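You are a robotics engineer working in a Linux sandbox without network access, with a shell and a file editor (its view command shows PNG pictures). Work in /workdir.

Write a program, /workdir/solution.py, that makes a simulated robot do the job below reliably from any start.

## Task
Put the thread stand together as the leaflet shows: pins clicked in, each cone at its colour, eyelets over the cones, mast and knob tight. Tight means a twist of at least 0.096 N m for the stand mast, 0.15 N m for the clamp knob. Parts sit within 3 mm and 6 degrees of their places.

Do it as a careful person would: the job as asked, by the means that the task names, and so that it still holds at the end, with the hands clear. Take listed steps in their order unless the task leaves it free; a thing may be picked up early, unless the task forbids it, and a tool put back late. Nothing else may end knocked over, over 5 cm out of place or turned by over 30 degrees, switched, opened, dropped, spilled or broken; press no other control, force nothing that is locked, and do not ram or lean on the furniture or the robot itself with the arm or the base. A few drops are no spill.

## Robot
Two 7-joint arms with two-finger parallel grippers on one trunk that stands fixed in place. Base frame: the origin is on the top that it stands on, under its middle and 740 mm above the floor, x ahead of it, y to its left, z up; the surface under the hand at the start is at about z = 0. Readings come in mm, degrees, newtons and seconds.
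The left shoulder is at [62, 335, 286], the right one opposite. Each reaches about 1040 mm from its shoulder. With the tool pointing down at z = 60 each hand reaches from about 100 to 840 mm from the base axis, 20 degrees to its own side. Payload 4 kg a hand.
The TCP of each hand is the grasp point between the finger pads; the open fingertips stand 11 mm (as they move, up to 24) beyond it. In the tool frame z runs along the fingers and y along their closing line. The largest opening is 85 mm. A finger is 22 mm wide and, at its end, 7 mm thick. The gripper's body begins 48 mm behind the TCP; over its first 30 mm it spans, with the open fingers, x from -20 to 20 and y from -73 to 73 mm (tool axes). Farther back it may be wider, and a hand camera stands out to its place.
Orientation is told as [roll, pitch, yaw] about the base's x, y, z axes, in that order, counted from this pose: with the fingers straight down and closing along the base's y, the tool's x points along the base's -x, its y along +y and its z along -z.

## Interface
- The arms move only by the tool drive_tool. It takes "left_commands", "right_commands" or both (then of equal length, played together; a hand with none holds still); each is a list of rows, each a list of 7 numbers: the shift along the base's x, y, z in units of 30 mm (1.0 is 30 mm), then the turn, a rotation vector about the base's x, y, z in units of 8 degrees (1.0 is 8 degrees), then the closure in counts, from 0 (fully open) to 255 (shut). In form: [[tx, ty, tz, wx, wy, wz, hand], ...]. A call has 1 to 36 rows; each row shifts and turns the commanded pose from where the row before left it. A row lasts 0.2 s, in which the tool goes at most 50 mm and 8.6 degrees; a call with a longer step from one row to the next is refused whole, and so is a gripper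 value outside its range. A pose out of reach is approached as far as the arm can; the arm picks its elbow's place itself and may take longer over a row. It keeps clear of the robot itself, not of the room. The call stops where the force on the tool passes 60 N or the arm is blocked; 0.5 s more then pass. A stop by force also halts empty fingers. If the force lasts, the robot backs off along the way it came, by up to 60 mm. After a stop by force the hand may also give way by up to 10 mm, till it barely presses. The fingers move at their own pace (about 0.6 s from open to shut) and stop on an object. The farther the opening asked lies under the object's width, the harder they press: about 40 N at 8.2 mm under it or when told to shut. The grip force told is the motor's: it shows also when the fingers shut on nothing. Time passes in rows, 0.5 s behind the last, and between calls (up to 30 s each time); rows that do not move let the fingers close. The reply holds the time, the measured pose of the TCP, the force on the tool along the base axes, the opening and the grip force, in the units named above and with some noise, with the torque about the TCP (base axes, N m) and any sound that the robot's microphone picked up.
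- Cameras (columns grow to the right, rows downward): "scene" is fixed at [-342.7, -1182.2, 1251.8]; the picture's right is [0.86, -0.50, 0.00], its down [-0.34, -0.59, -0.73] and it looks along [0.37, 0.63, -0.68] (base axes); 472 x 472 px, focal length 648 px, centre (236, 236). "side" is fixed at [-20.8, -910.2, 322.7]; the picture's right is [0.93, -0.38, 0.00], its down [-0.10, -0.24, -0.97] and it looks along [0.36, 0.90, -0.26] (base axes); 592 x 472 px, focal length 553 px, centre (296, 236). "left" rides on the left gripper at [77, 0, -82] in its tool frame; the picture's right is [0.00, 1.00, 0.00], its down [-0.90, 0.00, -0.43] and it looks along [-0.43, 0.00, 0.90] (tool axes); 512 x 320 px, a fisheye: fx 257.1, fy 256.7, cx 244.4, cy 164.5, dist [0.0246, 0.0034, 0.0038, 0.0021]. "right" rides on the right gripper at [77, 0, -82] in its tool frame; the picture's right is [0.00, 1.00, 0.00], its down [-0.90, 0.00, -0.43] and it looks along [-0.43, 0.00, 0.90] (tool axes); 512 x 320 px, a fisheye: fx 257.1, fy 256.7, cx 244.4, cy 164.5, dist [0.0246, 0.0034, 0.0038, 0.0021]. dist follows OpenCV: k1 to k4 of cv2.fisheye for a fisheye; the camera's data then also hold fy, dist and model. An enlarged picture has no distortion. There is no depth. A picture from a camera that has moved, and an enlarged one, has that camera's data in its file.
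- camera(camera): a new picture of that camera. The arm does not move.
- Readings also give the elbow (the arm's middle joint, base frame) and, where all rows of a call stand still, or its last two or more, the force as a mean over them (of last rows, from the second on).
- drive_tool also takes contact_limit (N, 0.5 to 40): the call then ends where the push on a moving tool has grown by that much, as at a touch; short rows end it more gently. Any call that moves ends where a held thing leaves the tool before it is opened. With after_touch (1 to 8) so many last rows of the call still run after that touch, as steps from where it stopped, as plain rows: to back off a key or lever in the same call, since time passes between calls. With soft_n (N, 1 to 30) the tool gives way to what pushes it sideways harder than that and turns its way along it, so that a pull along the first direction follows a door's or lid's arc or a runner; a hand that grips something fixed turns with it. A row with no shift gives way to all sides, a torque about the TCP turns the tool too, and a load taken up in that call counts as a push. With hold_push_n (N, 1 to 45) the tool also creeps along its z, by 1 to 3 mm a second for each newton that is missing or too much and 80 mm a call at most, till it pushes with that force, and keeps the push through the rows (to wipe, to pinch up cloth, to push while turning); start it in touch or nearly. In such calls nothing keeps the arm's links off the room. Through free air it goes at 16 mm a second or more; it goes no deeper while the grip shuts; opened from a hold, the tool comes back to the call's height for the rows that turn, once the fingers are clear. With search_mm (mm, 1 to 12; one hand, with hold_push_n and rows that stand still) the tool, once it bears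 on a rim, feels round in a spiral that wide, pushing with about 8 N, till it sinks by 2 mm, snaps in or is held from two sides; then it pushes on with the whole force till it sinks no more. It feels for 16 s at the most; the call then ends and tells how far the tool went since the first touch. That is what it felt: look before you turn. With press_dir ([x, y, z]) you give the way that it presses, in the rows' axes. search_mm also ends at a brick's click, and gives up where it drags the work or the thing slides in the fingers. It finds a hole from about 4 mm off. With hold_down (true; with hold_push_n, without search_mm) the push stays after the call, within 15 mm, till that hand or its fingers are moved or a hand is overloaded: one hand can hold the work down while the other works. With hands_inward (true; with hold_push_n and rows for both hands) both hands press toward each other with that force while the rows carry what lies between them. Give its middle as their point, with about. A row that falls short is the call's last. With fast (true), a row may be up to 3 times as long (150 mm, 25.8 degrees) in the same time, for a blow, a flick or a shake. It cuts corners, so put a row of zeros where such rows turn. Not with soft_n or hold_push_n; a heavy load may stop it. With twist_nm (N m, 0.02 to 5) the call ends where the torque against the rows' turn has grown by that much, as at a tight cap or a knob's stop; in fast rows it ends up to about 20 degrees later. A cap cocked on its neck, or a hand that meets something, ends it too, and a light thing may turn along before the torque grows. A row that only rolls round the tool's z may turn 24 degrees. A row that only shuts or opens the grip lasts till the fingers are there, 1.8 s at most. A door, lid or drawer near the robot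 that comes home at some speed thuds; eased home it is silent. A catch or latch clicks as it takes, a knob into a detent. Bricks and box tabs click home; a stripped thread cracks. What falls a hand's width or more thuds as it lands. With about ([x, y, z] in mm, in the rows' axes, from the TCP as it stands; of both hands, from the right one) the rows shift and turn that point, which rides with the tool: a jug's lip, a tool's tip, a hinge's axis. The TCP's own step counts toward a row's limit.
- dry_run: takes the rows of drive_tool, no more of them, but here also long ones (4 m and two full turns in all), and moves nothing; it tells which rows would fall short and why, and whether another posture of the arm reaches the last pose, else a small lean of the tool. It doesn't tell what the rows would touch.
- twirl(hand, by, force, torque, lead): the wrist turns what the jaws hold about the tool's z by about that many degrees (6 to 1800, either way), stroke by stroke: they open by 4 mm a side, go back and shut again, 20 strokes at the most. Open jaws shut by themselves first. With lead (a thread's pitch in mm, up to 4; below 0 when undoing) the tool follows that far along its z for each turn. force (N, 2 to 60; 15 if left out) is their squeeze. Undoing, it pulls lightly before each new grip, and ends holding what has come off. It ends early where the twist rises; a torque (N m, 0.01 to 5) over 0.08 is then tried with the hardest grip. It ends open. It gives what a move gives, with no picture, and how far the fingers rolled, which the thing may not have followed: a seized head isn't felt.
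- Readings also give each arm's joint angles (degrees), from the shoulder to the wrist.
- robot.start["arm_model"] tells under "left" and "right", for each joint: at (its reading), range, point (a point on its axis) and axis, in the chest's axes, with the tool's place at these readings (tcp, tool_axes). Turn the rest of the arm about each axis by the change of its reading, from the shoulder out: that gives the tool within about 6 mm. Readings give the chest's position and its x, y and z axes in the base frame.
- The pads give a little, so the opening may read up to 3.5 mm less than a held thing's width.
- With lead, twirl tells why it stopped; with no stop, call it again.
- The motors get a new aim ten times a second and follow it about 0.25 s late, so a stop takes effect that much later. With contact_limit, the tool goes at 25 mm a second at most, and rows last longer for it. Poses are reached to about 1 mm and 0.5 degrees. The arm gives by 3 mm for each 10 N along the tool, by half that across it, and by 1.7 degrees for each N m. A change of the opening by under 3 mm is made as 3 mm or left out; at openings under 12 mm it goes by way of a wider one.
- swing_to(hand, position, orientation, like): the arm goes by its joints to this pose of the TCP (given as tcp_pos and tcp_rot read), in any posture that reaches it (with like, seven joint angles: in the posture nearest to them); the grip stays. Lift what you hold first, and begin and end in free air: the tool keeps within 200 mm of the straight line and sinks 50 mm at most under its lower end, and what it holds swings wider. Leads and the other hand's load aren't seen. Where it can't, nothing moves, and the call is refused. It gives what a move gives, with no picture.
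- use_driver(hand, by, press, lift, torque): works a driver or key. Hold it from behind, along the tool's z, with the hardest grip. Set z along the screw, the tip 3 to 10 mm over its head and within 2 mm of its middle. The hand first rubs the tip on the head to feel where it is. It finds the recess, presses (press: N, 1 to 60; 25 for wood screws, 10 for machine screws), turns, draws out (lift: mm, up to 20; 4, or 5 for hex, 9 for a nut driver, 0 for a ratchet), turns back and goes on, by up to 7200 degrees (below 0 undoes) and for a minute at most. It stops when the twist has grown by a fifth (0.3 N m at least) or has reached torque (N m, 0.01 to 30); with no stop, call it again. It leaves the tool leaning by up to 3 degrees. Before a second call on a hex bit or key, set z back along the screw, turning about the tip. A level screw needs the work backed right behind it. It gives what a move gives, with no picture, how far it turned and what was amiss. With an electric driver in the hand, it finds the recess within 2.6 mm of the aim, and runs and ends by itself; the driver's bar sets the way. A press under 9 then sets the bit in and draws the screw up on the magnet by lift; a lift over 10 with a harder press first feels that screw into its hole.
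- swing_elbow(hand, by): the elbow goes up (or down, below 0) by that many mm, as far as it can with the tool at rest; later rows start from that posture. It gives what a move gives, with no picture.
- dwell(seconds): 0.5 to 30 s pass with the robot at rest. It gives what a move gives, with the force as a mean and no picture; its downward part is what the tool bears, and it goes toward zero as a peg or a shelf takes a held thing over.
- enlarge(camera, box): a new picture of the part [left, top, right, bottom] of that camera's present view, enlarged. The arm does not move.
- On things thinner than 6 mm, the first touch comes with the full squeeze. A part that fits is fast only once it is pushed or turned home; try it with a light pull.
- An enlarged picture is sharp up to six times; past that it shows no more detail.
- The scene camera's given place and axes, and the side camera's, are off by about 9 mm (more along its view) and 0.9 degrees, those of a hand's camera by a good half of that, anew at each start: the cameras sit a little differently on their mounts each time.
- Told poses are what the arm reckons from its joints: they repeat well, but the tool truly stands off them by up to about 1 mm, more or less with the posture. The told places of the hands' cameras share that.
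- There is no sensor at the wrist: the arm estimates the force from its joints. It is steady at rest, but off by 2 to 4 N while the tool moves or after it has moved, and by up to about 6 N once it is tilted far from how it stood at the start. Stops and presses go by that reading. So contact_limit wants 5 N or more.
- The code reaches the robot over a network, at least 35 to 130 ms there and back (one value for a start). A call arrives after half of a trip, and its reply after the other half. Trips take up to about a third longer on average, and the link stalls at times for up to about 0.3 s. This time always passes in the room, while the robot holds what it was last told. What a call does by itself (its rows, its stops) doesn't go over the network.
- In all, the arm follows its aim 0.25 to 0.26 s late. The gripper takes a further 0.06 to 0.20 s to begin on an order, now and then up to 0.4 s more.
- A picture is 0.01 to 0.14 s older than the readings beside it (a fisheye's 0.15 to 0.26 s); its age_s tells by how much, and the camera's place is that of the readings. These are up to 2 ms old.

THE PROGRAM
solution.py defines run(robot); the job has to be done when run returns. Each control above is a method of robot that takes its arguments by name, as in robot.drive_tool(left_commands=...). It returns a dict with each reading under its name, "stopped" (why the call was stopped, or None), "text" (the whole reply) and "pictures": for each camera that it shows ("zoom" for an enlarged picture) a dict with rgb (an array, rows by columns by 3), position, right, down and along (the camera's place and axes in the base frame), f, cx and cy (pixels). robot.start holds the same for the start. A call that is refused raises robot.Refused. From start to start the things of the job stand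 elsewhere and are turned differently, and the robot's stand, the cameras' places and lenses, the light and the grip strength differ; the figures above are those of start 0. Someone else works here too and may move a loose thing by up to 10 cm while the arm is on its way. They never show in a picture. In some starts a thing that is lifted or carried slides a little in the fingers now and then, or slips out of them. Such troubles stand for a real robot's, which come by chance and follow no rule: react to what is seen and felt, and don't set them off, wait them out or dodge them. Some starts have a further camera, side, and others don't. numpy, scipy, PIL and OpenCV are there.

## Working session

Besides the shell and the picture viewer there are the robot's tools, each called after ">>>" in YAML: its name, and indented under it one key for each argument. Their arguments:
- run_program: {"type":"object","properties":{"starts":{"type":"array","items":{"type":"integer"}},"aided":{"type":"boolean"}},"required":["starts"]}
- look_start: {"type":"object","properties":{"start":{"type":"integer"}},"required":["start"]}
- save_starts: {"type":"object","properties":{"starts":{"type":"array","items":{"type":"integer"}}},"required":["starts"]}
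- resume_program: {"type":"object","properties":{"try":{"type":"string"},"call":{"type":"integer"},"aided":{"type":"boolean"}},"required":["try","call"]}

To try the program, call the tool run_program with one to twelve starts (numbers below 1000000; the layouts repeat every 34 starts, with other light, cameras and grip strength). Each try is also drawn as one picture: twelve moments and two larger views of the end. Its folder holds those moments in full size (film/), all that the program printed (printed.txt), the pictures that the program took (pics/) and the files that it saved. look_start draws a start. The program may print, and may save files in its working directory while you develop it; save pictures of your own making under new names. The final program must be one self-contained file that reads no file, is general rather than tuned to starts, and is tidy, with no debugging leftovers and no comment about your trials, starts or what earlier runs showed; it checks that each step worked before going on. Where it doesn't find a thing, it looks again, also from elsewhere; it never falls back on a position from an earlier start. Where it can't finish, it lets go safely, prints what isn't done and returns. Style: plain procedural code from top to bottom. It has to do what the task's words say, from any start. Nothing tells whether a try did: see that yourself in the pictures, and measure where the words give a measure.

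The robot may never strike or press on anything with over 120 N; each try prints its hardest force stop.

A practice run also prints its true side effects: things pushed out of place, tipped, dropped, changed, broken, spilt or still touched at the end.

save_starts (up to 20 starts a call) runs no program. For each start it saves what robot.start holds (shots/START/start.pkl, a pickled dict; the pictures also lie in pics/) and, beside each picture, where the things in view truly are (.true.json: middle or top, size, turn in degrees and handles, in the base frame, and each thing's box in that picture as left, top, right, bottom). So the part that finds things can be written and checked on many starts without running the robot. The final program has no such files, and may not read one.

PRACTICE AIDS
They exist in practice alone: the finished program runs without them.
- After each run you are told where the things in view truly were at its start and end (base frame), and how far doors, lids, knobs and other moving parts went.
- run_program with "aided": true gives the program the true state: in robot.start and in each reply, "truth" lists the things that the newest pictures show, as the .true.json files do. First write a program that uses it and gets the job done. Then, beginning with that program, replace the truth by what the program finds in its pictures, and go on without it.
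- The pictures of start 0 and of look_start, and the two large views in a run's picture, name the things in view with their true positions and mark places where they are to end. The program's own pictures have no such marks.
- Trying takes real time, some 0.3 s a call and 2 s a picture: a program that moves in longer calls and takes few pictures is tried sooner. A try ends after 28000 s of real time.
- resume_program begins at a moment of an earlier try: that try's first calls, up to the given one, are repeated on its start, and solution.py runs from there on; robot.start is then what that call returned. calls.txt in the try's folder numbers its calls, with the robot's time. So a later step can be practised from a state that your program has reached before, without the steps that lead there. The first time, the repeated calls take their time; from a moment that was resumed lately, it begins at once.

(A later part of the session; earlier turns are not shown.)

>>> run_program:
  starts: [142,143,144,145,146,147,148,149,150,151]
  aided: false

```text
start 142: the program ran to its end; ended at 1613 s after 774 calls; force stops 0; side effects: none; picture: runs/045_start142/film.png
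truly, at the start (base frame, mm): stand base middle [285.0, 30.0, 17.0], turned -90.0 degrees; felt pad middle [353.0, -416.0, 5.0], turned -29.0 degrees; cone insert middle [202.0, 246.0, 22.0], turned -160.0 degrees; thread cone middle [449.0, 381.0, 54.0], turned 179.0 degrees; felt pad middle [282.0, -303.0, 5.0], turned 39.0 degrees; cone insert middle [315.0, 254.0, 22.0], turned 97.0 degrees; thread cone middle [396.0, 277.0, 54.0], turned -5.0 degrees; felt pad middle [76.0, -229.0, 5.0], turned -73.0 degrees; cone insert middle [138.0, 43.0, 22.0], turned 39.0 degrees; thread cone middle [207.0, 504.0, 54.0], turned -169.0 degrees; felt pad middle [231.0, -207.0, 5.0], turned -113.0 degrees; cone insert middle [489.0, 264.0, 22.0], turned -163.0 degrees; thread cone middle [272.0, 374.0, 54.0], turned 41.0 degrees; guide bar middle [430.0, 33.0, 5.0], turned -80.0 degrees; spool pin middle [445.0, -160.0, 56.0], turned 0.0 degrees; spool pin middle [445.0, -205.0, 56.0], turned 0.0 degrees
truly, at the end (base frame, mm): stand base middle [285.0, 30.0, 17.0], turned -90.0 degrees; felt pad middle [271.0, 150.0, 25.0], turned 63.0 degrees; cone insert middle [272.0, -10.0, 51.0], turned -176.0 degrees; thread cone middle [271.0, 149.0, 83.0], turned 134.0 degrees; felt pad middle [272.0, -10.0, 25.0], turned 54.0 degrees; cone insert middle [271.0, 69.0, 51.0], turned 96.0 degrees; thread cone middle [271.0, 70.0, 83.0], turned -50.0 degrees; felt pad middle [272.0, -90.0, 25.0], turned -163.0 degrees; cone insert middle [271.0, -90.0, 51.0], turned 10.0 degrees; thread cone middle [272.0, -11.0, 83.0], turned 12.0 degrees; felt pad middle [272.0, 70.0, 25.0], turned -96.0 degrees; cone insert middle [271.0, 150.0, 51.0], turned 136.0 degrees; thread cone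 middle [270.0, -90.0, 83.0], turned -33.0 degrees; guide bar middle [301.0, 30.0, 225.0], turned -90.0 degrees; spool pin middle [271.0, 150.0, 55.0], turned -30.0 degrees; spool pin middle [271.0, 70.0, 55.0], turned -30.0 degrees
the yellow cone: the yellow cone slipped out of the left hand real 2416

start 143: the program ran to its end; ended at 1437 s after 702 calls; force stops 0; side effects: none; picture: runs/045_start143/film.png
truly, at the start (base frame, mm): stand base middle [326.0, 104.0, 17.0], turned -93.0 degrees; felt pad middle [655.0, -180.0, 5.0], turned -49.0 degrees; cone insert middle [194.0, 106.0, 22.0], turned -103.0 degrees; thread cone middle [468.0, 556.0, 54.0], turned -145.0 degrees; felt pad middle [276.0, -294.0, 5.0], turned -166.0 degrees; cone insert middle [161.0, 180.0, 22.0], turned -170.0 degrees; thread cone middle [461.0, 332.0, 54.0], turned -4.0 degrees; felt pad middle [296.0, -138.0, 5.0], turned 114.0 degrees; cone insert middle [263.0, 343.0, 22.0], turned 104.0 degrees; thread cone middle [227.0, 494.0, 54.0], turned -95.0 degrees; felt pad middle [153.0, -12.0, 5.0], turned -90.0 degrees; cone insert middle [312.0, 424.0, 22.0], turned -64.0 degrees; thread cone middle [522.0, 429.0, 54.0], turned 123.0 degrees; guide bar middle [489.0, 100.0, 5.0], turned -88.0 degrees; spool pin middle [495.0, -110.0, 56.0], turned 0.0 degrees; spool pin middle [495.0, -155.0, 56.0], turned 0.0 degrees
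truly, at the end (base frame, mm): stand base middle [326.0, 104.0, 17.0], turned -93.0 degrees; felt pad middle [315.0, 145.0, 25.0], turned 68.0 degrees; cone insert middle [320.0, 225.0, 51.0], turned -106.0 degrees; thread cone middle [319.0, 224.0, 83.0], turned 152.0 degrees; felt pad middle [311.0, 65.0, 25.0], turned -154.0 degrees; cone insert middle [310.0, 65.0, 51.0], turned 172.0 degrees; thread cone middle [314.0, 145.0, 83.0], turned -68.0 degrees; felt pad middle [320.0, 224.0, 25.0], turned 124.0 degrees; cone insert middle [306.0, -15.0, 51.0], turned 42.0 degrees; thread cone middle [311.0, 65.0, 83.0], turned 157.0 degrees; felt pad middle [306.0, -15.0, 25.0], turned -138.0 degrees; cone insert middle [315.0, 145.0, 51.0], turned -142.0 degrees; thread cone middle [305.0, -15.0, 83.0], turned 44.0 degrees; guide bar middle [343.0, 102.0, 225.0], turned -92.0 degrees; spool pin middle [320.0, 224.0, 55.0], turned 72.0 degrees; spool pin middle [315.0, 144.0, 55.0], turned -34.0 degrees
the pad at the green mark: the pad slipped out of the right hand real 2137

start 144: the program ran to its end; ended at 1922 s after 922 calls; force stops 0; side effects: none; picture: runs/045_start144/film.png
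truly, at the start (base frame, mm): stand base middle [335.0, -20.0, 17.0], turned -90.0 degrees; felt pad middle [549.0, -305.0, 5.0], turned 81.0 degrees; cone insert middle [341.0, 472.0, 22.0], turned -48.0 degrees; thread cone middle [452.0, 392.0, 54.0], turned 85.0 degrees; felt pad middle [187.0, -46.0, 5.0], turned -68.0 degrees; cone insert middle [235.0, 379.0, 22.0], turned 176.0 degrees; thread cone middle [470.0, 212.0, 54.0], turned 50.0 degrees; felt pad middle [427.0, -355.0, 5.0], turned 138.0 degrees; cone insert middle [172.0, 292.0, 22.0], turned -95.0 degrees; thread cone middle [333.0, 357.0, 54.0], turned 10.0 degrees; felt pad middle [255.0, -246.0, 5.0], turned -129.0 degrees; cone insert middle [229.0, 208.0, 22.0], turned 134.0 degrees; thread cone middle [569.0, 279.0, 54.0], turned -34.0 degrees; guide bar middle [459.0, -1.0, 5.0], turned -88.0 degrees; spool pin middle [495.0, -210.0, 56.0], turned 0.0 degrees; spool pin middle [495.0, -255.0, 56.0], turned 0.0 degrees
truly, at the end (base frame, mm): stand base middle [335.0, -20.0, 17.0], turned -90.0 degrees; felt pad middle [321.0, -140.0, 25.0], turned 110.0 degrees; cone insert middle [322.0, 100.0, 51.0], turned -139.0 degrees; thread cone middle [322.0, 100.0, 83.0], turned 25.0 degrees; felt pad middle [321.0, 100.0, 25.0], turned -36.0 degrees; cone insert middle [322.0, -140.0, 51.0], turned 121.0 degrees; thread cone middle [322.0, 20.0, 83.0], turned -2.0 degrees; felt pad middle [322.0, -60.0, 25.0], turned 169.0 degrees; cone insert middle [322.0, -60.0, 51.0], turned -36.0 degrees; thread cone middle [321.0, -60.0, 83.0], turned -50.0 degrees; felt pad middle [321.0, 20.0, 25.0], turned -116.0 degrees; cone insert middle [321.0, 20.0, 51.0], turned 117.0 degrees; thread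 cone middle [322.0, -141.0, 83.0], turned -94.0 degrees; guide bar middle [352.0, -21.0, 225.0], turned -89.0 degrees; spool pin middle [322.0, 100.0, 55.0], turned -30.0 degrees; spool pin middle [322.0, 20.0, 55.0], turned -30.0 degrees
the pin at the yellow mark: the pin slipped out of the right hand; the pin at the blue mark: the pin slipped out of the right hand; the guide bar: the bar is not to be seen at its seat real 2850

start 145: the program ran to its end; ended at 1498 s after 720 calls; force stops 0; side effects: none; picture: runs/045_start145/film.png
truly, at the start (base frame, mm): stand base middle [287.0, -20.0, 17.0], turned -107.0 degrees; felt pad middle [358.0, -272.0, 5.0], turned -139.0 degrees; cone insert middle [354.0, 414.0, 22.0], turned 32.0 degrees; thread cone middle [589.0, 383.0, 54.0], turned 39.0 degrees; felt pad middle [228.0, -254.0, 5.0], turned -73.0 degrees; cone insert middle [449.0, 155.0, 22.0], turned 5.0 degrees; thread cone middle [379.0, 247.0, 54.0], turned 13.0 degrees; felt pad middle [279.0, -378.0, 5.0], turned -7.0 degrees; cone insert middle [105.0, 164.0, 22.0], turned -120.0 degrees; thread cone middle [210.0, 471.0, 54.0], turned -77.0 degrees; felt pad middle [599.0, -370.0, 5.0], turned 107.0 degrees; cone insert middle [218.0, 320.0, 22.0], turned 113.0 degrees; thread cone middle [469.0, 314.0, 54.0], turned -119.0 degrees; guide bar middle [489.0, -14.0, 5.0], turned -84.0 degrees; spool pin middle [495.0, -210.0, 56.0], turned 0.0 degrees; spool pin middle [495.0, -255.0, 56.0], turned 0.0 degrees
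truly, at the end (base frame, mm): stand base middle [287.0, -20.0, 17.0], turned -107.0 degrees; felt pad middle [286.0, 22.0, 25.0], turned -95.0 degrees; cone insert middle [286.0, 22.0, 51.0], turned -61.0 degrees; thread cone middle [310.0, 97.0, 83.0], turned 12.0 degrees; felt pad middle [263.0, -54.0, 25.0], turned -74.0 degrees; cone insert middle [310.0, 99.0, 51.0], turned 24.0 degrees; thread cone middle [286.0, 23.0, 83.0], turned -49.0 degrees; felt pad middle [239.0, -130.0, 25.0], turned 54.0 degrees; cone insert middle [239.0, -131.0, 51.0], turned -168.0 degrees; thread cone middle [262.0, -55.0, 83.0], turned 161.0 degrees; felt pad middle [308.0, 99.0, 25.0], turned -120.0 degrees; cone insert middle [263.0, -54.0, 51.0], turned 96.0 degrees; thread cone middle [239.0, -131.0, 83.0], turned 164.0 degrees; guide bar middle [303.0, -25.0, 225.0], turned -107.0 degrees; spool pin middle [309.0, 99.0, 55.0], turned -32.0 degrees; spool pin middle [286.0, 22.0, 55.0], turned -32.0 degrees
the knob: the guide bar is 1.2 degrees askew; the knob: no hand gets to its place at the base real 2703

start 146: the program ran to its end; ended at 1520 s after 740 calls; force stops 0; side effects: none; picture: runs/045_start146/film.png
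truly, at the start (base frame, mm): stand base middle [331.0, -148.0, 17.0], turned -84.0 degrees; felt pad middle [149.0, -441.0, 5.0], turned -158.0 degrees; cone insert middle [169.0, 23.0, 22.0], turned -70.0 degrees; thread cone middle [553.0, 324.0, 54.0], turned 42.0 degrees; felt pad middle [183.0, -338.0, 5.0], turned -57.0 degrees; cone insert middle [279.0, 151.0, 22.0], turned 101.0 degrees; thread cone middle [468.0, 105.0, 54.0], turned 0.0 degrees; felt pad middle [602.0, -423.0, 5.0], turned 27.0 degrees; cone insert middle [171.0, -119.0, 22.0], turned -50.0 degrees; thread cone middle [326.0, 345.0, 54.0], turned 132.0 degrees; felt pad middle [304.0, -462.0, 5.0], turned -151.0 degrees; cone insert middle [250.0, 290.0, 22.0], turned -89.0 degrees; thread cone middle [432.0, 203.0, 54.0], turned -110.0 degrees; guide bar middle [467.0, -74.0, 5.0], turned -92.0 degrees; spool pin middle [495.0, -310.0, 56.0], turned 0.0 degrees; spool pin middle [495.0, -355.0, 56.0], turned 0.0 degrees
truly, at the end (base frame, mm): stand base middle [332.0, -148.0, 17.0], turned -84.0 degrees; felt pad middle [314.0, -110.0, 25.0], turned -46.0 degrees; cone insert middle [313.0, -110.0, 51.0], turned -48.0 degrees; thread cone middle [304.0, -31.0, 83.0], turned -11.0 degrees; felt pad middle [323.0, -190.0, 25.0], turned -35.0 degrees; cone insert middle [305.0, -30.0, 51.0], turned 107.0 degrees; thread cone middle [313.0, -110.0, 83.0], turned -39.0 degrees; felt pad middle [331.0, -269.0, 25.0], turned 79.0 degrees; cone insert middle [323.0, -190.0, 51.0], turned -44.0 degrees; thread cone middle [322.0, -190.0, 83.0], turned 63.0 degrees; felt pad middle [304.0, -30.0, 25.0], turned -72.0 degrees; cone insert middle [331.0, -269.0, 51.0], turned -113.0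 degrees; thread cone middle [332.0, -270.0, 83.0], turned -104.0 degrees; guide bar middle [348.0, -146.0, 225.0], turned -85.0 degrees; spool pin middle [313.0, -110.0, 55.0], turned 36.0 degrees; spool pin middle [304.0, -30.0, 55.0], turned 142.0 degrees
the knob: the left hand has no clear way real 2459

start 147: the program ran to its end; ended at 1495 s after 727 calls; force stops 0; side effects: none; picture: runs/045_start147/film.png
truly, at the start (base frame, mm): stand base middle [222.0, 62.0, 17.0], turned 51.0 degrees; felt pad middle [383.0, -441.0, 5.0], turned 161.0 degrees; cone insert middle [524.0, 15.0, 22.0], turned -151.0 degrees; thread cone middle [469.0, 488.0, 54.0], turned 1.0 degrees; felt pad middle [387.0, -189.0, 5.0], turned -25.0 degrees; cone insert middle [250.0, 280.0, 22.0], turned -57.0 degrees; thread cone middle [387.0, 323.0, 54.0], turned 86.0 degrees; felt pad middle [595.0, -259.0, 5.0], turned 164.0 degrees; cone insert middle [522.0, 219.0, 22.0], turned 4.0 degrees; thread cone middle [335.0, 418.0, 54.0], turned -128.0 degrees; felt pad middle [433.0, -285.0, 5.0], turned 8.0 degrees; cone insert middle [157.0, 265.0, 22.0], turned -173.0 degrees; thread cone middle [466.0, 398.0, 54.0], turned 167.0 degrees; guide bar middle [432.0, 118.0, 5.0], turned -87.0 degrees; spool pin middle [495.0, -110.0, 56.0], turned 0.0 degrees; spool pin middle [495.0, -155.0, 56.0], turned 0.0 degrees
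truly, at the end (base frame, mm): stand base middle [222.0, 62.0, 17.0], turned 51.0 degrees; felt pad middle [258.0, 84.0, 25.0], turned -120.0 degrees; cone insert middle [156.0, -39.0, 51.0], turned -161.0 degrees; thread cone middle [157.0, -39.0, 83.0], turned 172.0 degrees; felt pad middle [207.0, 22.0, 25.0], turned -51.0 degrees; cone insert middle [258.0, 84.0, 51.0], turned -52.0 degrees; thread cone middle [208.0, 22.0, 83.0], turned -13.0 degrees; felt pad middle [157.0, -40.0, 25.0], turned 168.0 degrees; cone insert middle [208.0, 22.0, 51.0], turned -66.0 degrees; thread cone middle [259.0, 84.0, 83.0], turned 118.0 degrees; felt pad middle [308.0, 146.0, 25.0], turned -150.0 degrees; cone insert middle [308.0, 146.0, 51.0], turned -136.0 degrees; thread cone middle [309.0, 146.0, 83.0], turned 173.0 degrees; guide bar middle [210.0, 73.0, 225.0], turned 52.0 degrees; spool pin middle [157.0, -40.0, 55.0], turned -10.0 degrees; spool pin middle [207.0, 22.0, 55.0], turned -24.0 degrees
 real 2418

start 148: the program ran to its end; ended at 1678 s after 804 calls; force stops 0; side effects: none; picture: runs/045_start148/film.png
truly, at the start (base frame, mm): stand base middle [337.0, -27.0, 17.0], turned -92.0 degrees; felt pad middle [575.0, -385.0, 5.0], turned 65.0 degrees; cone insert middle [369.0, 356.0, 22.0], turned -126.0 degrees; thread cone middle [528.0, 378.0, 54.0], turned -151.0 degrees; felt pad middle [315.0, -307.0, 5.0], turned -118.0 degrees; cone insert middle [183.0, -53.0, 22.0], turned -50.0 degrees; thread cone middle [383.0, 232.0, 54.0], turned 1.0 degrees; felt pad middle [202.0, -167.0, 5.0], turned 148.0 degrees; cone insert middle [212.0, 227.0, 22.0], turned -132.0 degrees; thread cone middle [214.0, 368.0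, 54.0], turned 19.0 degrees; felt pad middle [172.0, -296.0, 5.0], turned -39.0 degrees; cone insert middle [324.0, 507.0, 22.0], turned -148.0 degrees; thread cone middle [528.0, 193.0, 54.0], turned -151.0 degrees; guide bar middle [484.0, -13.0, 5.0], turned -99.0 degrees; spool pin middle [495.0, -210.0, 56.0], turned 0.0 degrees; spool pin middle [495.0, -255.0, 56.0], turned 0.0 degrees
truly, at the end (base frame, mm): stand base middle [338.0, -27.0, 17.0], turned -92.0 degrees; felt pad middle [327.0, 94.0, 25.0], turned 110.0 degrees; cone insert middle [324.0, 13.0, 51.0], turned 173.0 degrees; thread cone middle [327.0, 93.0, 83.0], turned 163.0 degrees; felt pad middle [323.0, -67.0, 25.0], turned -104.0 degrees; cone insert middle [323.0, -66.0, 51.0], turned -37.0 degrees; thread cone middle [324.0, 14.0, 83.0], turned -49.0 degrees; felt pad middle [325.0, 13.0, 25.0], turned 149.0 degrees; cone insert middle [321.0, -146.0, 51.0], turned -150.0 degrees; thread cone middle [322.0, -66.0, 83.0], turned -110.0 degrees; felt pad middle [321.0, -147.0, 25.0], turned -129.0 degrees; cone insert middle [327.0, 94.0, 51.0], turned 121.0 degrees; thread cone middle [321.0, -146.0, 83.0], turned 162.0 degrees; guide bar middle [354.0, -28.0, 225.0], turned -91.0 degrees; spool pin middle [327.0, 93.0, 55.0], turned -32.0 degrees; spool pin middle [325.0, 13.0, 55.0], turned -32.0 degrees
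the pad at the blue mark: the fingers did not get hold of the pad; the yellow cone: the yellow cone slipped out of the left hand real 2615

start 149: the program ran to its end; ended at 1407 s after 713 calls; force stops 0; side effects: none; picture: runs/045_start149/film.png
truly, at the start (base frame, mm): stand base middle [335.0, 30.0, 17.0], turned -90.0 degrees; felt pad middle [125.0, -85.0, 5.0], turned -78.0 degrees; cone insert middle [504.0, 270.0, 22.0], turned -80.0 degrees; thread cone middle [326.0, 377.0, 54.0], turned 157.0 degrees; felt pad middle [160.0, 12.0, 5.0], turned -97.0 degrees; cone insert middle [115.0, 198.0, 22.0], turned -3.0 degrees; thread cone middle [425.0, 292.0, 54.0], turned 27.0 degrees; felt pad middle [416.0, -438.0, 5.0], turned 94.0 degrees; cone insert middle [319.0, 289.0, 22.0], turned 19.0 degrees; thread cone middle [298.0, 544.0, 54.0], turned -155.0 degrees; felt pad middle [652.0, -255.0, 5.0], turned -140.0 degrees; cone insert middle [538.0, 362.0, 22.0], turned 58.0 degrees; thread cone middle [431.0, 419.0, 54.0], turned 63.0 degrees; guide bar middle [476.0, 69.0, 5.0], turned -100.0 degrees; spool pin middle [495.0, -160.0, 56.0], turned 0.0 degrees; spool pin middle [495.0, -205.0, 56.0], turned 0.0 degrees
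truly, at the end (base frame, mm): stand base middle [335.0, 30.0, 17.0], turned -90.0 degrees; felt pad middle [321.0, -90.0, 25.0], turned -49.0 degrees; cone insert middle [322.0, 70.0, 51.0], turned -159.0 degrees; thread cone middle [322.0, 150.0, 83.0], turned 112.0 degrees; felt pad middle [321.0, -10.0, 25.0], turned -64.0 degrees; cone insert middle [321.0, -90.0, 51.0], turned 12.0 degrees; thread cone middle [323.0, 71.0, 83.0], turned -36.0 degrees; felt pad middle [321.0, 70.0, 25.0], turned 171.0 degrees; cone insert middle [321.0, -10.0, 51.0], turned 34.0 degrees; thread cone middle [321.0, -11.0, 83.0], turned 100.0 degrees; felt pad middle [321.0, 150.0, 25.0], turned -81.0 degrees; cone insert middle [321.0, 151.0, 51.0], turned 12.0 degrees; thread cone middle [320.0, -90.0, 83.0], turned -12.0 degrees; guide bar middle [352.0, 29.0, 225.0], turned -90.0 degrees; spool pin middle [321.0, 150.0, 55.0], turned -30.0 degrees; spool pin middle [321.0, 70.0, 55.0], turned -30.0 degrees
the guide bar: the fingers did not get hold of the bar real 2364

start 150: the program ran to its end; ended at 1597 s after 771 calls; force stops 0; side effects: none; picture: runs/045_start150/film.png
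truly, at the start (base frame, mm): stand base middle [234.0, -19.0, 17.0], turned 41.0 degrees; felt pad middle [204.0, -382.0, 5.0], turned -75.0 degrees; cone insert middle [128.0, 188.0, 22.0], turned -6.0 degrees; thread cone middle [480.0, 468.0, 54.0], turned 163.0 degrees; felt pad middle [437.0, -413.0, 5.0], turned -89.0 degrees; cone insert middle [203.0, 319.0, 22.0], turned -159.0 degrees; thread cone middle [364.0, 241.0, 54.0], turned 22.0 degrees; felt pad middle [242.0, -282.0, 5.0], turned 161.0 degrees; cone insert middle [252.0, 190.0, 22.0], turned -32.0 degrees; thread cone middle [259.0, 421.0, 54.0], turned -109.0 degrees; felt pad middle [407.0, -278.0, 5.0], turned -91.0 degrees; cone insert middle [246.0, 253.0, 22.0], turned 146.0 degrees; thread cone middle [347.0, 339.0, 54.0], turned -105.0 degrees; guide bar middle [485.0, -40.0, 5.0], turned -89.0 degrees; spool pin middle [495.0, -210.0, 56.0], turned 0.0 degrees; spool pin middle [495.0, -255.0, 56.0], turned 0.0 degrees
truly, at the end (base frame, mm): stand base middle [234.0, -19.0, 17.0], turned 41.0 degrees; felt pad middle [274.0, -3.0, 25.0], turned -48.0 degrees; cone insert middle [335.0, 49.0, 51.0], turned -10.0 degrees; thread cone middle [152.0, -108.0, 83.0], turned 69.0 degrees; felt pad middle [335.0, 49.0, 25.0], turned 115.0 degrees; cone insert middle [274.0, -4.0, 51.0], turned 167.0 degrees; thread cone middle [214.0, -56.0, 83.0], turned 32.0 degrees; felt pad middle [213.0, -56.0, 25.0], turned 142.0 degrees; cone insert middle [152.0, -107.0, 51.0], turned -35.0 degrees; thread cone middle [274.0, -5.0, 83.0], turned -129.0 degrees; felt pad middle [152.0, -107.0, 25.0], turned -33.0 degrees; cone insert middle [213.0, -55.0, 51.0], turned 112.0 degrees; thread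 cone middle [335.0, 48.0, 83.0], turned -94.0 degrees; guide bar middle [223.0, -6.0, 225.0], turned 41.0 degrees; spool pin middle [152.0, -108.0, 55.0], turned -34.0 degrees; spool pin middle [213.0, -56.0, 55.0], turned -35.0 degrees
the green cone: the green cone is not where it was; the knob: no hand gets to its place at the base real 2554

start 151: the program ran to its end; ended at 1758 s after 842 calls; force stops 0; side effects: none; picture: runs/045_start151/film.png
truly, at the start (base frame, mm): stand base middle [289.0, 131.0, 17.0], turned -89.0 degrees; felt pad middle [170.0, -259.0, 5.0], turned 153.0 degrees; cone insert middle [169.0, 49.0, 22.0], turned 84.0 degrees; thread cone middle [356.0, 557.0, 54.0], turned 86.0 degrees; felt pad middle [161.0, -88.0, 5.0], turned 47.0 degrees; cone insert middle [160.0, 241.0, 22.0], turned 108.0 degrees; thread cone middle [305.0, 376.0, 54.0], turned 21.0 degrees; felt pad middle [310.0, -267.0, 5.0], turned 135.0 degrees; cone insert middle [181.0, 343.0, 22.0], turned 179.0 degrees; thread cone middle [235.0, 558.0, 54.0], turned 84.0 degrees; felt pad middle [353.0, -166.0, 5.0], turned 19.0 degrees; cone insert middle [499.0, 493.0, 22.0], turned 11.0 degrees; thread cone middle [467.0, 415.0, 54.0], turned -11.0 degrees; guide bar middle [409.0, 155.0, 5.0], turned -88.0 degrees; spool pin middle [445.0, -60.0, 56.0], turned 0.0 degrees; spool pin middle [445.0, -105.0, 56.0], turned 0.0 degrees
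truly, at the end (base frame, mm): stand base middle [290.0, 131.0, 17.0], turned -90.0 degrees; felt pad middle [277.0, 11.0, 25.0], turned 109.0 degrees; cone insert middle [277.0, 170.0, 51.0], turned 113.0 degrees; thread cone middle [277.0, 250.0, 83.0], turned 3.0 degrees; felt pad middle [277.0, 91.0, 25.0], turned 78.0 degrees; cone insert middle [277.0, 91.0, 51.0], turned -177.0 degrees; thread cone middle [277.0, 169.0, 83.0], turned -53.0 degrees; felt pad middle [276.0, 171.0, 25.0], turned -168.0 degrees; cone insert middle [277.0, 11.0, 51.0], turned 135.0 degrees; thread cone middle [277.0, 90.0, 83.0], turned -36.0 degrees; felt pad middle [276.0, 251.0, 25.0], turned 64.0 degrees; cone insert middle [276.0, 250.0, 51.0], turned -63.0 degrees; thread cone middle [276.0, 11.0, 83.0], turned -85.0 degrees; guide bar middle [307.0, 131.0, 225.0], turned -90.0 degrees; spool pin middle [276.0, 251.0, 55.0], turned 60.0 degrees; spool pin middle [276.0, 171.0, 55.0], turned 45.0 degrees
the pad at the green mark: the pad slipped out of the left hand; the pad at the green mark: the pad slipped out of the left hand; the knob: the knob does not get tight real 2901
```

```bash
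cd /workdir; cat src/80_steps.py
```

```text
# The steps of the job

def choose(job, parts, seat):
    """Which part to take next, with which hand and in which ways, and whether it goes to the seat or to a better spot first.

    A part that was dropped may be in the way, so it has the first turn; on the base it has to go before any other."""
    parts = [thing for thing in parts if thing["on"] in ("table", "rack")]
    parts = [thing for thing in parts if thing["on"] == "table" and on_base(job, thing)] or parts
    choices = [(400.0 * (not thing.get("taken")) + 250.0 * (goal is None), thing, goal)
               for thing in parts for goal in (seat, None)]
    least, best = np.inf, (next((thing for thing in parts if thing["on"] == "table"), None), None, None, None, None)
    for extra, thing, goal in sorted(choices, key=lambda choice: choice[0]):
        cost, hand, picking, placing = plan(job, thing, goal, least - extra)
        if hand:
            least, best = cost + extra, (thing, hand, picking, placing, goal)
    return best


def take_up(job, hand, thing, picking, placing):
    ease_arm(job, hand)
    make_room(job, hand, picking + placing)
    pick(job, hand, thing, picking)


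def make_way(job, thing):
    """Make room round a thing that no hand can take: set a part next to it elsewhere, or else push the thing itself away."""
    solid = cKDTree(solid_of(job, thing))
    parts = [(solid.query(solid_of(job, part))[0].min(), part) for part in job["things"]
             if part is not thing and part["on"] == "table" and part["kind"].split()[-1] in GRIPS]
    for _, part in sorted((entry for entry in parts if entry[0] < 45.0), key=lambda entry: entry[0]):
        _, hand, picking, placing = plan(job, part, None)
        if hand:
            take_up(job, hand, part, picking, placing)
            put_down(job, hand)
            return
    shove(job, thing)


def take_part(job, kind, seat):
    """Get a part of a kind into a hand so that it can go to its seat, if need be by way of a better spot on the table.

    Whatever has been lost is sought first. Gives that part, or the one that turns out to be at the seat already."""
    for _ in range(6):
        parts = [thing for thing in job["things"] if thing["kind"] == kind and thing["on"] != "stand"]
        for thing in job["things"]:
            wanted = thing["kind"] == kind
            if wanted and thing["on"] in HANDS and plan_place(job, thing["on"], thing, thing["pose"], seat)[0]:
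                thing["seat"] = seat
                return thing
            if thing["on"] in HANDS:
                put_down(job, thing["on"])
            if thing["on"] is None and (thing["pose"] is not None or wanted and all(part["on"] is None for part in parts)):
                find_again(job, thing)
        if part_at(job, kind, seat):
            return part_at(job, kind, seat)
        thing, hand, picking, placing, goal = choose(job, parts, seat)
        if thing is None:
            raise Mishap(f"no hand can take the {kind}")
        if hand is None:
            make_way(job, thing)
            continue
        take_up(job, hand, thing, picking, placing)
        if goal is None:
            put_down(job, hand)
    raise Mishap(f"the {kind} cannot be brought to its seat")


def fetch(job, kind, seat):
    """Start a part of a kind into its seat. Gives the hand that still holds it (None if it was there before) and the part."""
    thing = take_part(job, kind, seat)
    if thing["on"] == "stand":
        return None, thing
    hand = thing["on"]
    entry = bring_over(job, hand, thing, seat)
    job["heard"] = ""
    (thread_pad if kind == "pad" else thread_on)(job, hand, thing, entry)
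    return hand, thing


def push_home(job, hand, lowest):
    """Press down in short pushes till a click is heard, the push is hard, or the tool is at its lowest. Tells of the click."""
    for _ in range(24):
        if "snap" in job["heard"] or job["now"][hand + "_force"][2] > 50.0 or tool_pose(job, hand)[0][2] < lowest:
            break
        nudge(job, hand, -3.0 * UP, step=1.0, contact_limit=30.0)
    if "snap" in job["heard"]:
        nudge(job, hand, -1.5 * UP, step=1.0, contact_limit=30.0)
    return "snap" in job["heard"]


def point_at_pin(job, seat, rise):
    """Bring shut fingertips over the pin at a seat. Gives the hand, its pose there and its pose higher up."""
    top = out_of(job["base"]["pose"], np.r_[seat[:2], PIN_TOP + fingertip(0.0)])
    options = [[(top + height * UP, tool_axes(yaw)) for height in (rise, 80.0)] for yaw in np.arange(0.0, 360.0, 15.0)]
    return reach_in(job, empty_hands(job), options, 0.0, seated(job, seat), job["base"])


def click_pin(job, seat):
    """Push a pin in as it is held; if it does not click so, press on its top with the shut fingertips."""
    hand, pin = fetch(job, "pin", seat)
    if hand:
        pin["fast"] = push_home(job, hand, 55.0)
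        let_go(job, hand, pin, seat)
    if pin.get("fast"):
        return
    hand, poses = point_at_pin(job, seat, 9.0)
    job["heard"] = ""
    clicked = push_home(job, hand, poses[0][0][2] - 14.0)
    above_home = tool_pose(job, hand)[0][2] - poses[0][0][2] + 9.0
    lead(job, hand, [poses[-1]], step=15.0)
    pin["fast"] = clicked or abs(above_home) < 1.5
    if not pin["fast"] and above_home < 0.0:
        pin.update(pose=pose_of(job, pin), on=None)
    if not pin["fast"]:
        raise Mishap("the pin does not click in")


def tap_pad(job, seat):
    """A pad that was lost at its pin may be perched on the tip. A light tap levels it, and it slides down."""
    for pad in job["things"]:
        if pad["on"] is None and pad.pop("at tip", False):
            hand, poses = point_at_pin(job, seat, 28.0)
            nudge(job, hand, -27.0 * UP, step=2.0, still=2, contact_limit=5.0)
            lead(job, hand, [poses[-1]], step=15.0)


def stack_part(job, kind, seat):
    """Lower a pad, an insert or a cone along its pin, which may lean a little, and see that it has come to its seat."""
    tap_pad(job, seat)
    hand, thing = fetch(job, kind, seat)
    if not hand:
        return
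    foot = out_of(job["base"]["pose"], seat + shortfall(thing, thing["pose"], seat) * UP)
    share = np.interp(foot[2], [0.0, PIN_TOP], [0.7, 0.0])
    way = (foot - out_of(aimed_pose(job, hand), thing["pose"][0])) * [share, share, 1.0]
    thing.update(on="stand", pose=upright(*seat))
    with contextlib.suppress(Mishap):
        nudge(job, hand, way, step=5.0, still=1, contact_limit=6.0)
        let_go(job, hand, thing, seat)
    confirm(job, hand, thing)


def hold_screw(job, kind, seat):
    """Have a screwed part on its thread and a hand squarely round it, if need be anew. Gives the hand and the part."""
    hand, thing = fetch(job, kind, seat)
    grip, resting = grip_of(thing), seat + SCREWS[kind]["thread"] * UP
    if hand:
        nudge(job, hand, -6.0 * UP, step=1.0, contact_limit=6.0)
        slid = thing["pose"][0][2] - (grip["contact"] - grip["depth"] + fingertip(grip["width"]))
        if abs(level_pitch(thing["pose"])) < 2.0 and abs(slid) < 4.0:
            thing.update(on="stand", pose=upright(*resting))
            return hand, thing
        let_go(job, hand, thing, resting)
    if not thing.get("fast"):
        thing["pose"] = upright(*resting)
    options = [way[:2] for way in pick_options(job, thing, 0.0)[0][1]]
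    hand, _ = reach_in(job, HANDS, options, grip["open"], seated(job, seat), job["base"])
    if not close_on(job, hand, thing):
        thing.update(pose=pose_of(job, thing), on=None)
        raise Mishap(f"the {kind} is not on its thread")
    return hand, thing


def twirl(job, hand, thing, by):
    screw = SCREWS[thing["kind"]]
    torque = screw["torque"] * (1.0 if by > 0 else 2.0)
    reply = call(job, "twirl", hand=hand, by=by, force=20, torque=torque, lead=math.copysign(screw["lead"], by))
    job["aim"][hand], job["closure"][hand] = None, closure_for(reply[hand + "_opening"])
    thing["turned"] = thing.get("turned", 0.0) + math.copysign(reply["fingers rolled"], by)
    return reply["stopped"] or ""


def screw_tight(job, hand, thing):
    """Turn a part till the twist has risen to its torque, and try again if that comes before the end of its thread."""
    screw, early = SCREWS[thing["kind"]], 0
    for _ in range(8):
        stopped = twirl(job, hand, thing, 900)
        early += "torque" in stopped
        if "torque" in stopped and (thing["turned"] > 330.0 * screw["thread"] / screw["lead"] or early == 3):
            thing["fast"] = True
            return
        if stopped and "torque" not in stopped:
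            break
    raise Mishap(f"the {thing['kind']} does not get tight")


def screw_mast(job, seat):
    hand, mast = hold_screw(job, "mast", seat)
    screw_tight(job, hand, mast)
    let_go(job, hand, mast, seat)


def measure_bar(job, hand, bar):
    """How far the guide bar is turned from its place over the cones, in degrees."""
    look_at(job, hand, job["base"], 6.0, 0.3)
    askew = heading(confirm(job, hand, bar)[1][:, 0])
    bar["pose"] = upright(*bar["pose"][0], askew)
    return askew


def lay_bar(job, seat):
    hand, bar = fetch(job, "bar", seat)
    if hand:
        above = pose_of(job, bar)[0][2] - out_of(job["base"]["pose"], seat)[2]
        nudge(job, hand, -(above + 1.0) * UP, step=2.0, contact_limit=6.0)
        let_go(job, hand, bar, seat)
        measure_bar(job, hand, bar)


def fork_options(bar):
    """Ways to straddle an end of the guide bar with the fingers: for each the tool's pose at the bar and drawn back."""
    options = []
    for end, pitch in itertools.product((-1, 1), (-50.0, -45.0, -55.0, -40.0, -60.0)):
        axes = bar[1] @ tool_axes(90.0 + 90.0 * end, pitch)
        pose = (out_of(bar, np.array([80.0 * end, -41.9, -7.0])) - axes @ [11.0, 0.0, fingertip(FORK)], axes)
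        options.append([pose, shifted(pose, 45.0 * UP - 20.0 * axes[:, 2])])
    return options


def clamp_bar(job, seat):
    """Tighten the knob while the other hand keeps the guide bar from turning with it, and see that the bar is square."""
    hand, knob = hold_screw(job, "knob", seat)
    bar, helper = part_at(job, "bar", seat), other(hand)
    job["shunned"][hand].append(tool_pose(job, hand))
    _, poses = reach_in(job, [helper], fork_options(pose_of(job, bar)), FORK + 24.0, seated(job, seat), job["base"])
    set_opening(job, helper, FORK)
    if knob.get("fast"):
        twirl(job, hand, knob, -90)
    was, bar["pose"] = pose_of(job, bar), upright(*bar["pose"][0], bar.get("allowance", 0.0))
    poses = [joined(pose_of(job, bar), relative(was, pose)) for pose in poses]
    lead(job, helper, poses[:1], step=2.0, still=2, contact_limit=8.0)
    screw_tight(job, hand, knob)
    set_opening(job, helper, FORK + 24.0)
    lead(job, helper, poses[1:], step=10.0)
    let_go(job, hand, knob, seat)
    make_room(job, hand, [tool_pose(job, hand)])
    askew = measure_bar(job, hand, bar)
    bar["allowance"] = float(np.clip(bar.get("allowance", 0.0) - askew, -4.0, 4.0))
    bar["tries"] = bar.get("tries", 0) + 1
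    if abs(askew) > 0.7 + 0.4 * bar["tries"]:
        raise Mishap(f"the guide bar is {askew:.1f} degrees askew")


def steps(job):
    """The leaflet's steps in their order: what each is called, what does it and with which arguments."""
    marks = list(zip(job["colours"], SEATS))
    work = [(f"the pin at the {colour} mark", click_pin, [np.array([x, 0, 5.0])]) for colour, x in marks]
    for kind, z in (("pad", BASE_TOP), ("insert", 29.0)):
        work += [(f"the {kind} at the {colour} mark", stack_part, [kind, np.array([x, 0, z])]) for colour, x in marks]
    work += [(f"the {colour} cone", stack_part, [colour + " cone", np.array([x, 0, 29.0])]) for colour, x in marks]
    for name, action, z in (("mast", screw_mast, BASE_TOP), ("guide bar", lay_bar, 220.0), ("knob", clamp_bar, 230.0)):
        work.append(("the " + name, action, [np.array([0, 56.0, z])]))
    return work


def new_job(robot):
    start = robot.start
    kinds = ["base", "leaflet", "rack", "bar", *(colour + " cone" for colour in COLOURS)]
    kinds += 4 * ["pad"] + 4 * ["insert"] + ["knob"] + 4 * ["pin"] + ["mast"]
    things = [{"kind": kind, "on": None, "pose": None} for kind in kinds]
    job = {"robot": robot, "now": start, "heard": "", "things": things, "base": things[0], "edges": [], "walls": [],
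           "aim": dict.fromkeys(HANDS), "closure": dict.fromkeys(HANDS, 0.0), "shunned": {hand: [] for hand in HANDS},
           "trail": {hand: [] for hand in HANDS}, "blocked": [], "overviews": 0,
           "shoulder": {}, "mirror": {}, "lens": {}, "mount": {hand: np.zeros(6) for hand in HANDS}}
    for hand in HANDS:
        points = start["arm_model"][hand]["point"]
        job["shoulder"][hand] = np.array([*points[0][:2], points[1][2]]) + start["chest position"]
        job["mirror"][hand] = np.where(np.arange(7) % 2, 1.0, -np.sign(start["arm_model"][hand]["axis"][0][2]))
        take_picture(job, hand)
    return job


def loosen_grips(job):
    """Open fingers that carry nothing but are still shut, so that they take nothing along."""
    for hand in HANDS:
        if not held_by(job, hand) and (job["now"][hand + "_gripper_force"] > 1.0 or job["now"][hand + "_opening"] < 20.0):
            set_opening(job, hand, min(85.0, job["now"][hand + "_opening"] + 20.0))


def attempt(job, name, action, arguments, tries=8):
    """Do a step, and go on from where it stands when something goes wrong. Tells whether it is done."""
    job.update(shunned={hand: [] for hand in HANDS}, blocked=[])
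    for _ in range(tries):
        try:
            loosen_grips(job)
            action(job, *arguments)
            return True
        except Mishap as mishap:
            print(f"{name}: {mishap}")
    return False


def park(job, hand):
    """Put down whatever is still held and take the hand well clear."""
    if held_by(job, hand):
        put_down(job, hand)
    home = from_polar(job, hand, 0.0, 290.0, 780.0)
    make_room(job, hand, [home])
    travel(job, hand, home)


def run(robot):
    job = new_job(robot)
    raise_hands(job)
    if not any(attempt(job, "the first look", survey, [variant], 1) for variant in range(3)):
        print("not done: any of it, for the parts were not found")
        return
    work = steps(job)
    while work and attempt(job, *work[0]):
        work.pop(0)
    for hand in HANDS:
        attempt(job, "clearing the hands", park, [hand], 3)
    if work:
        print("not done:", ", ".join(name for name, _, _ in work))
```

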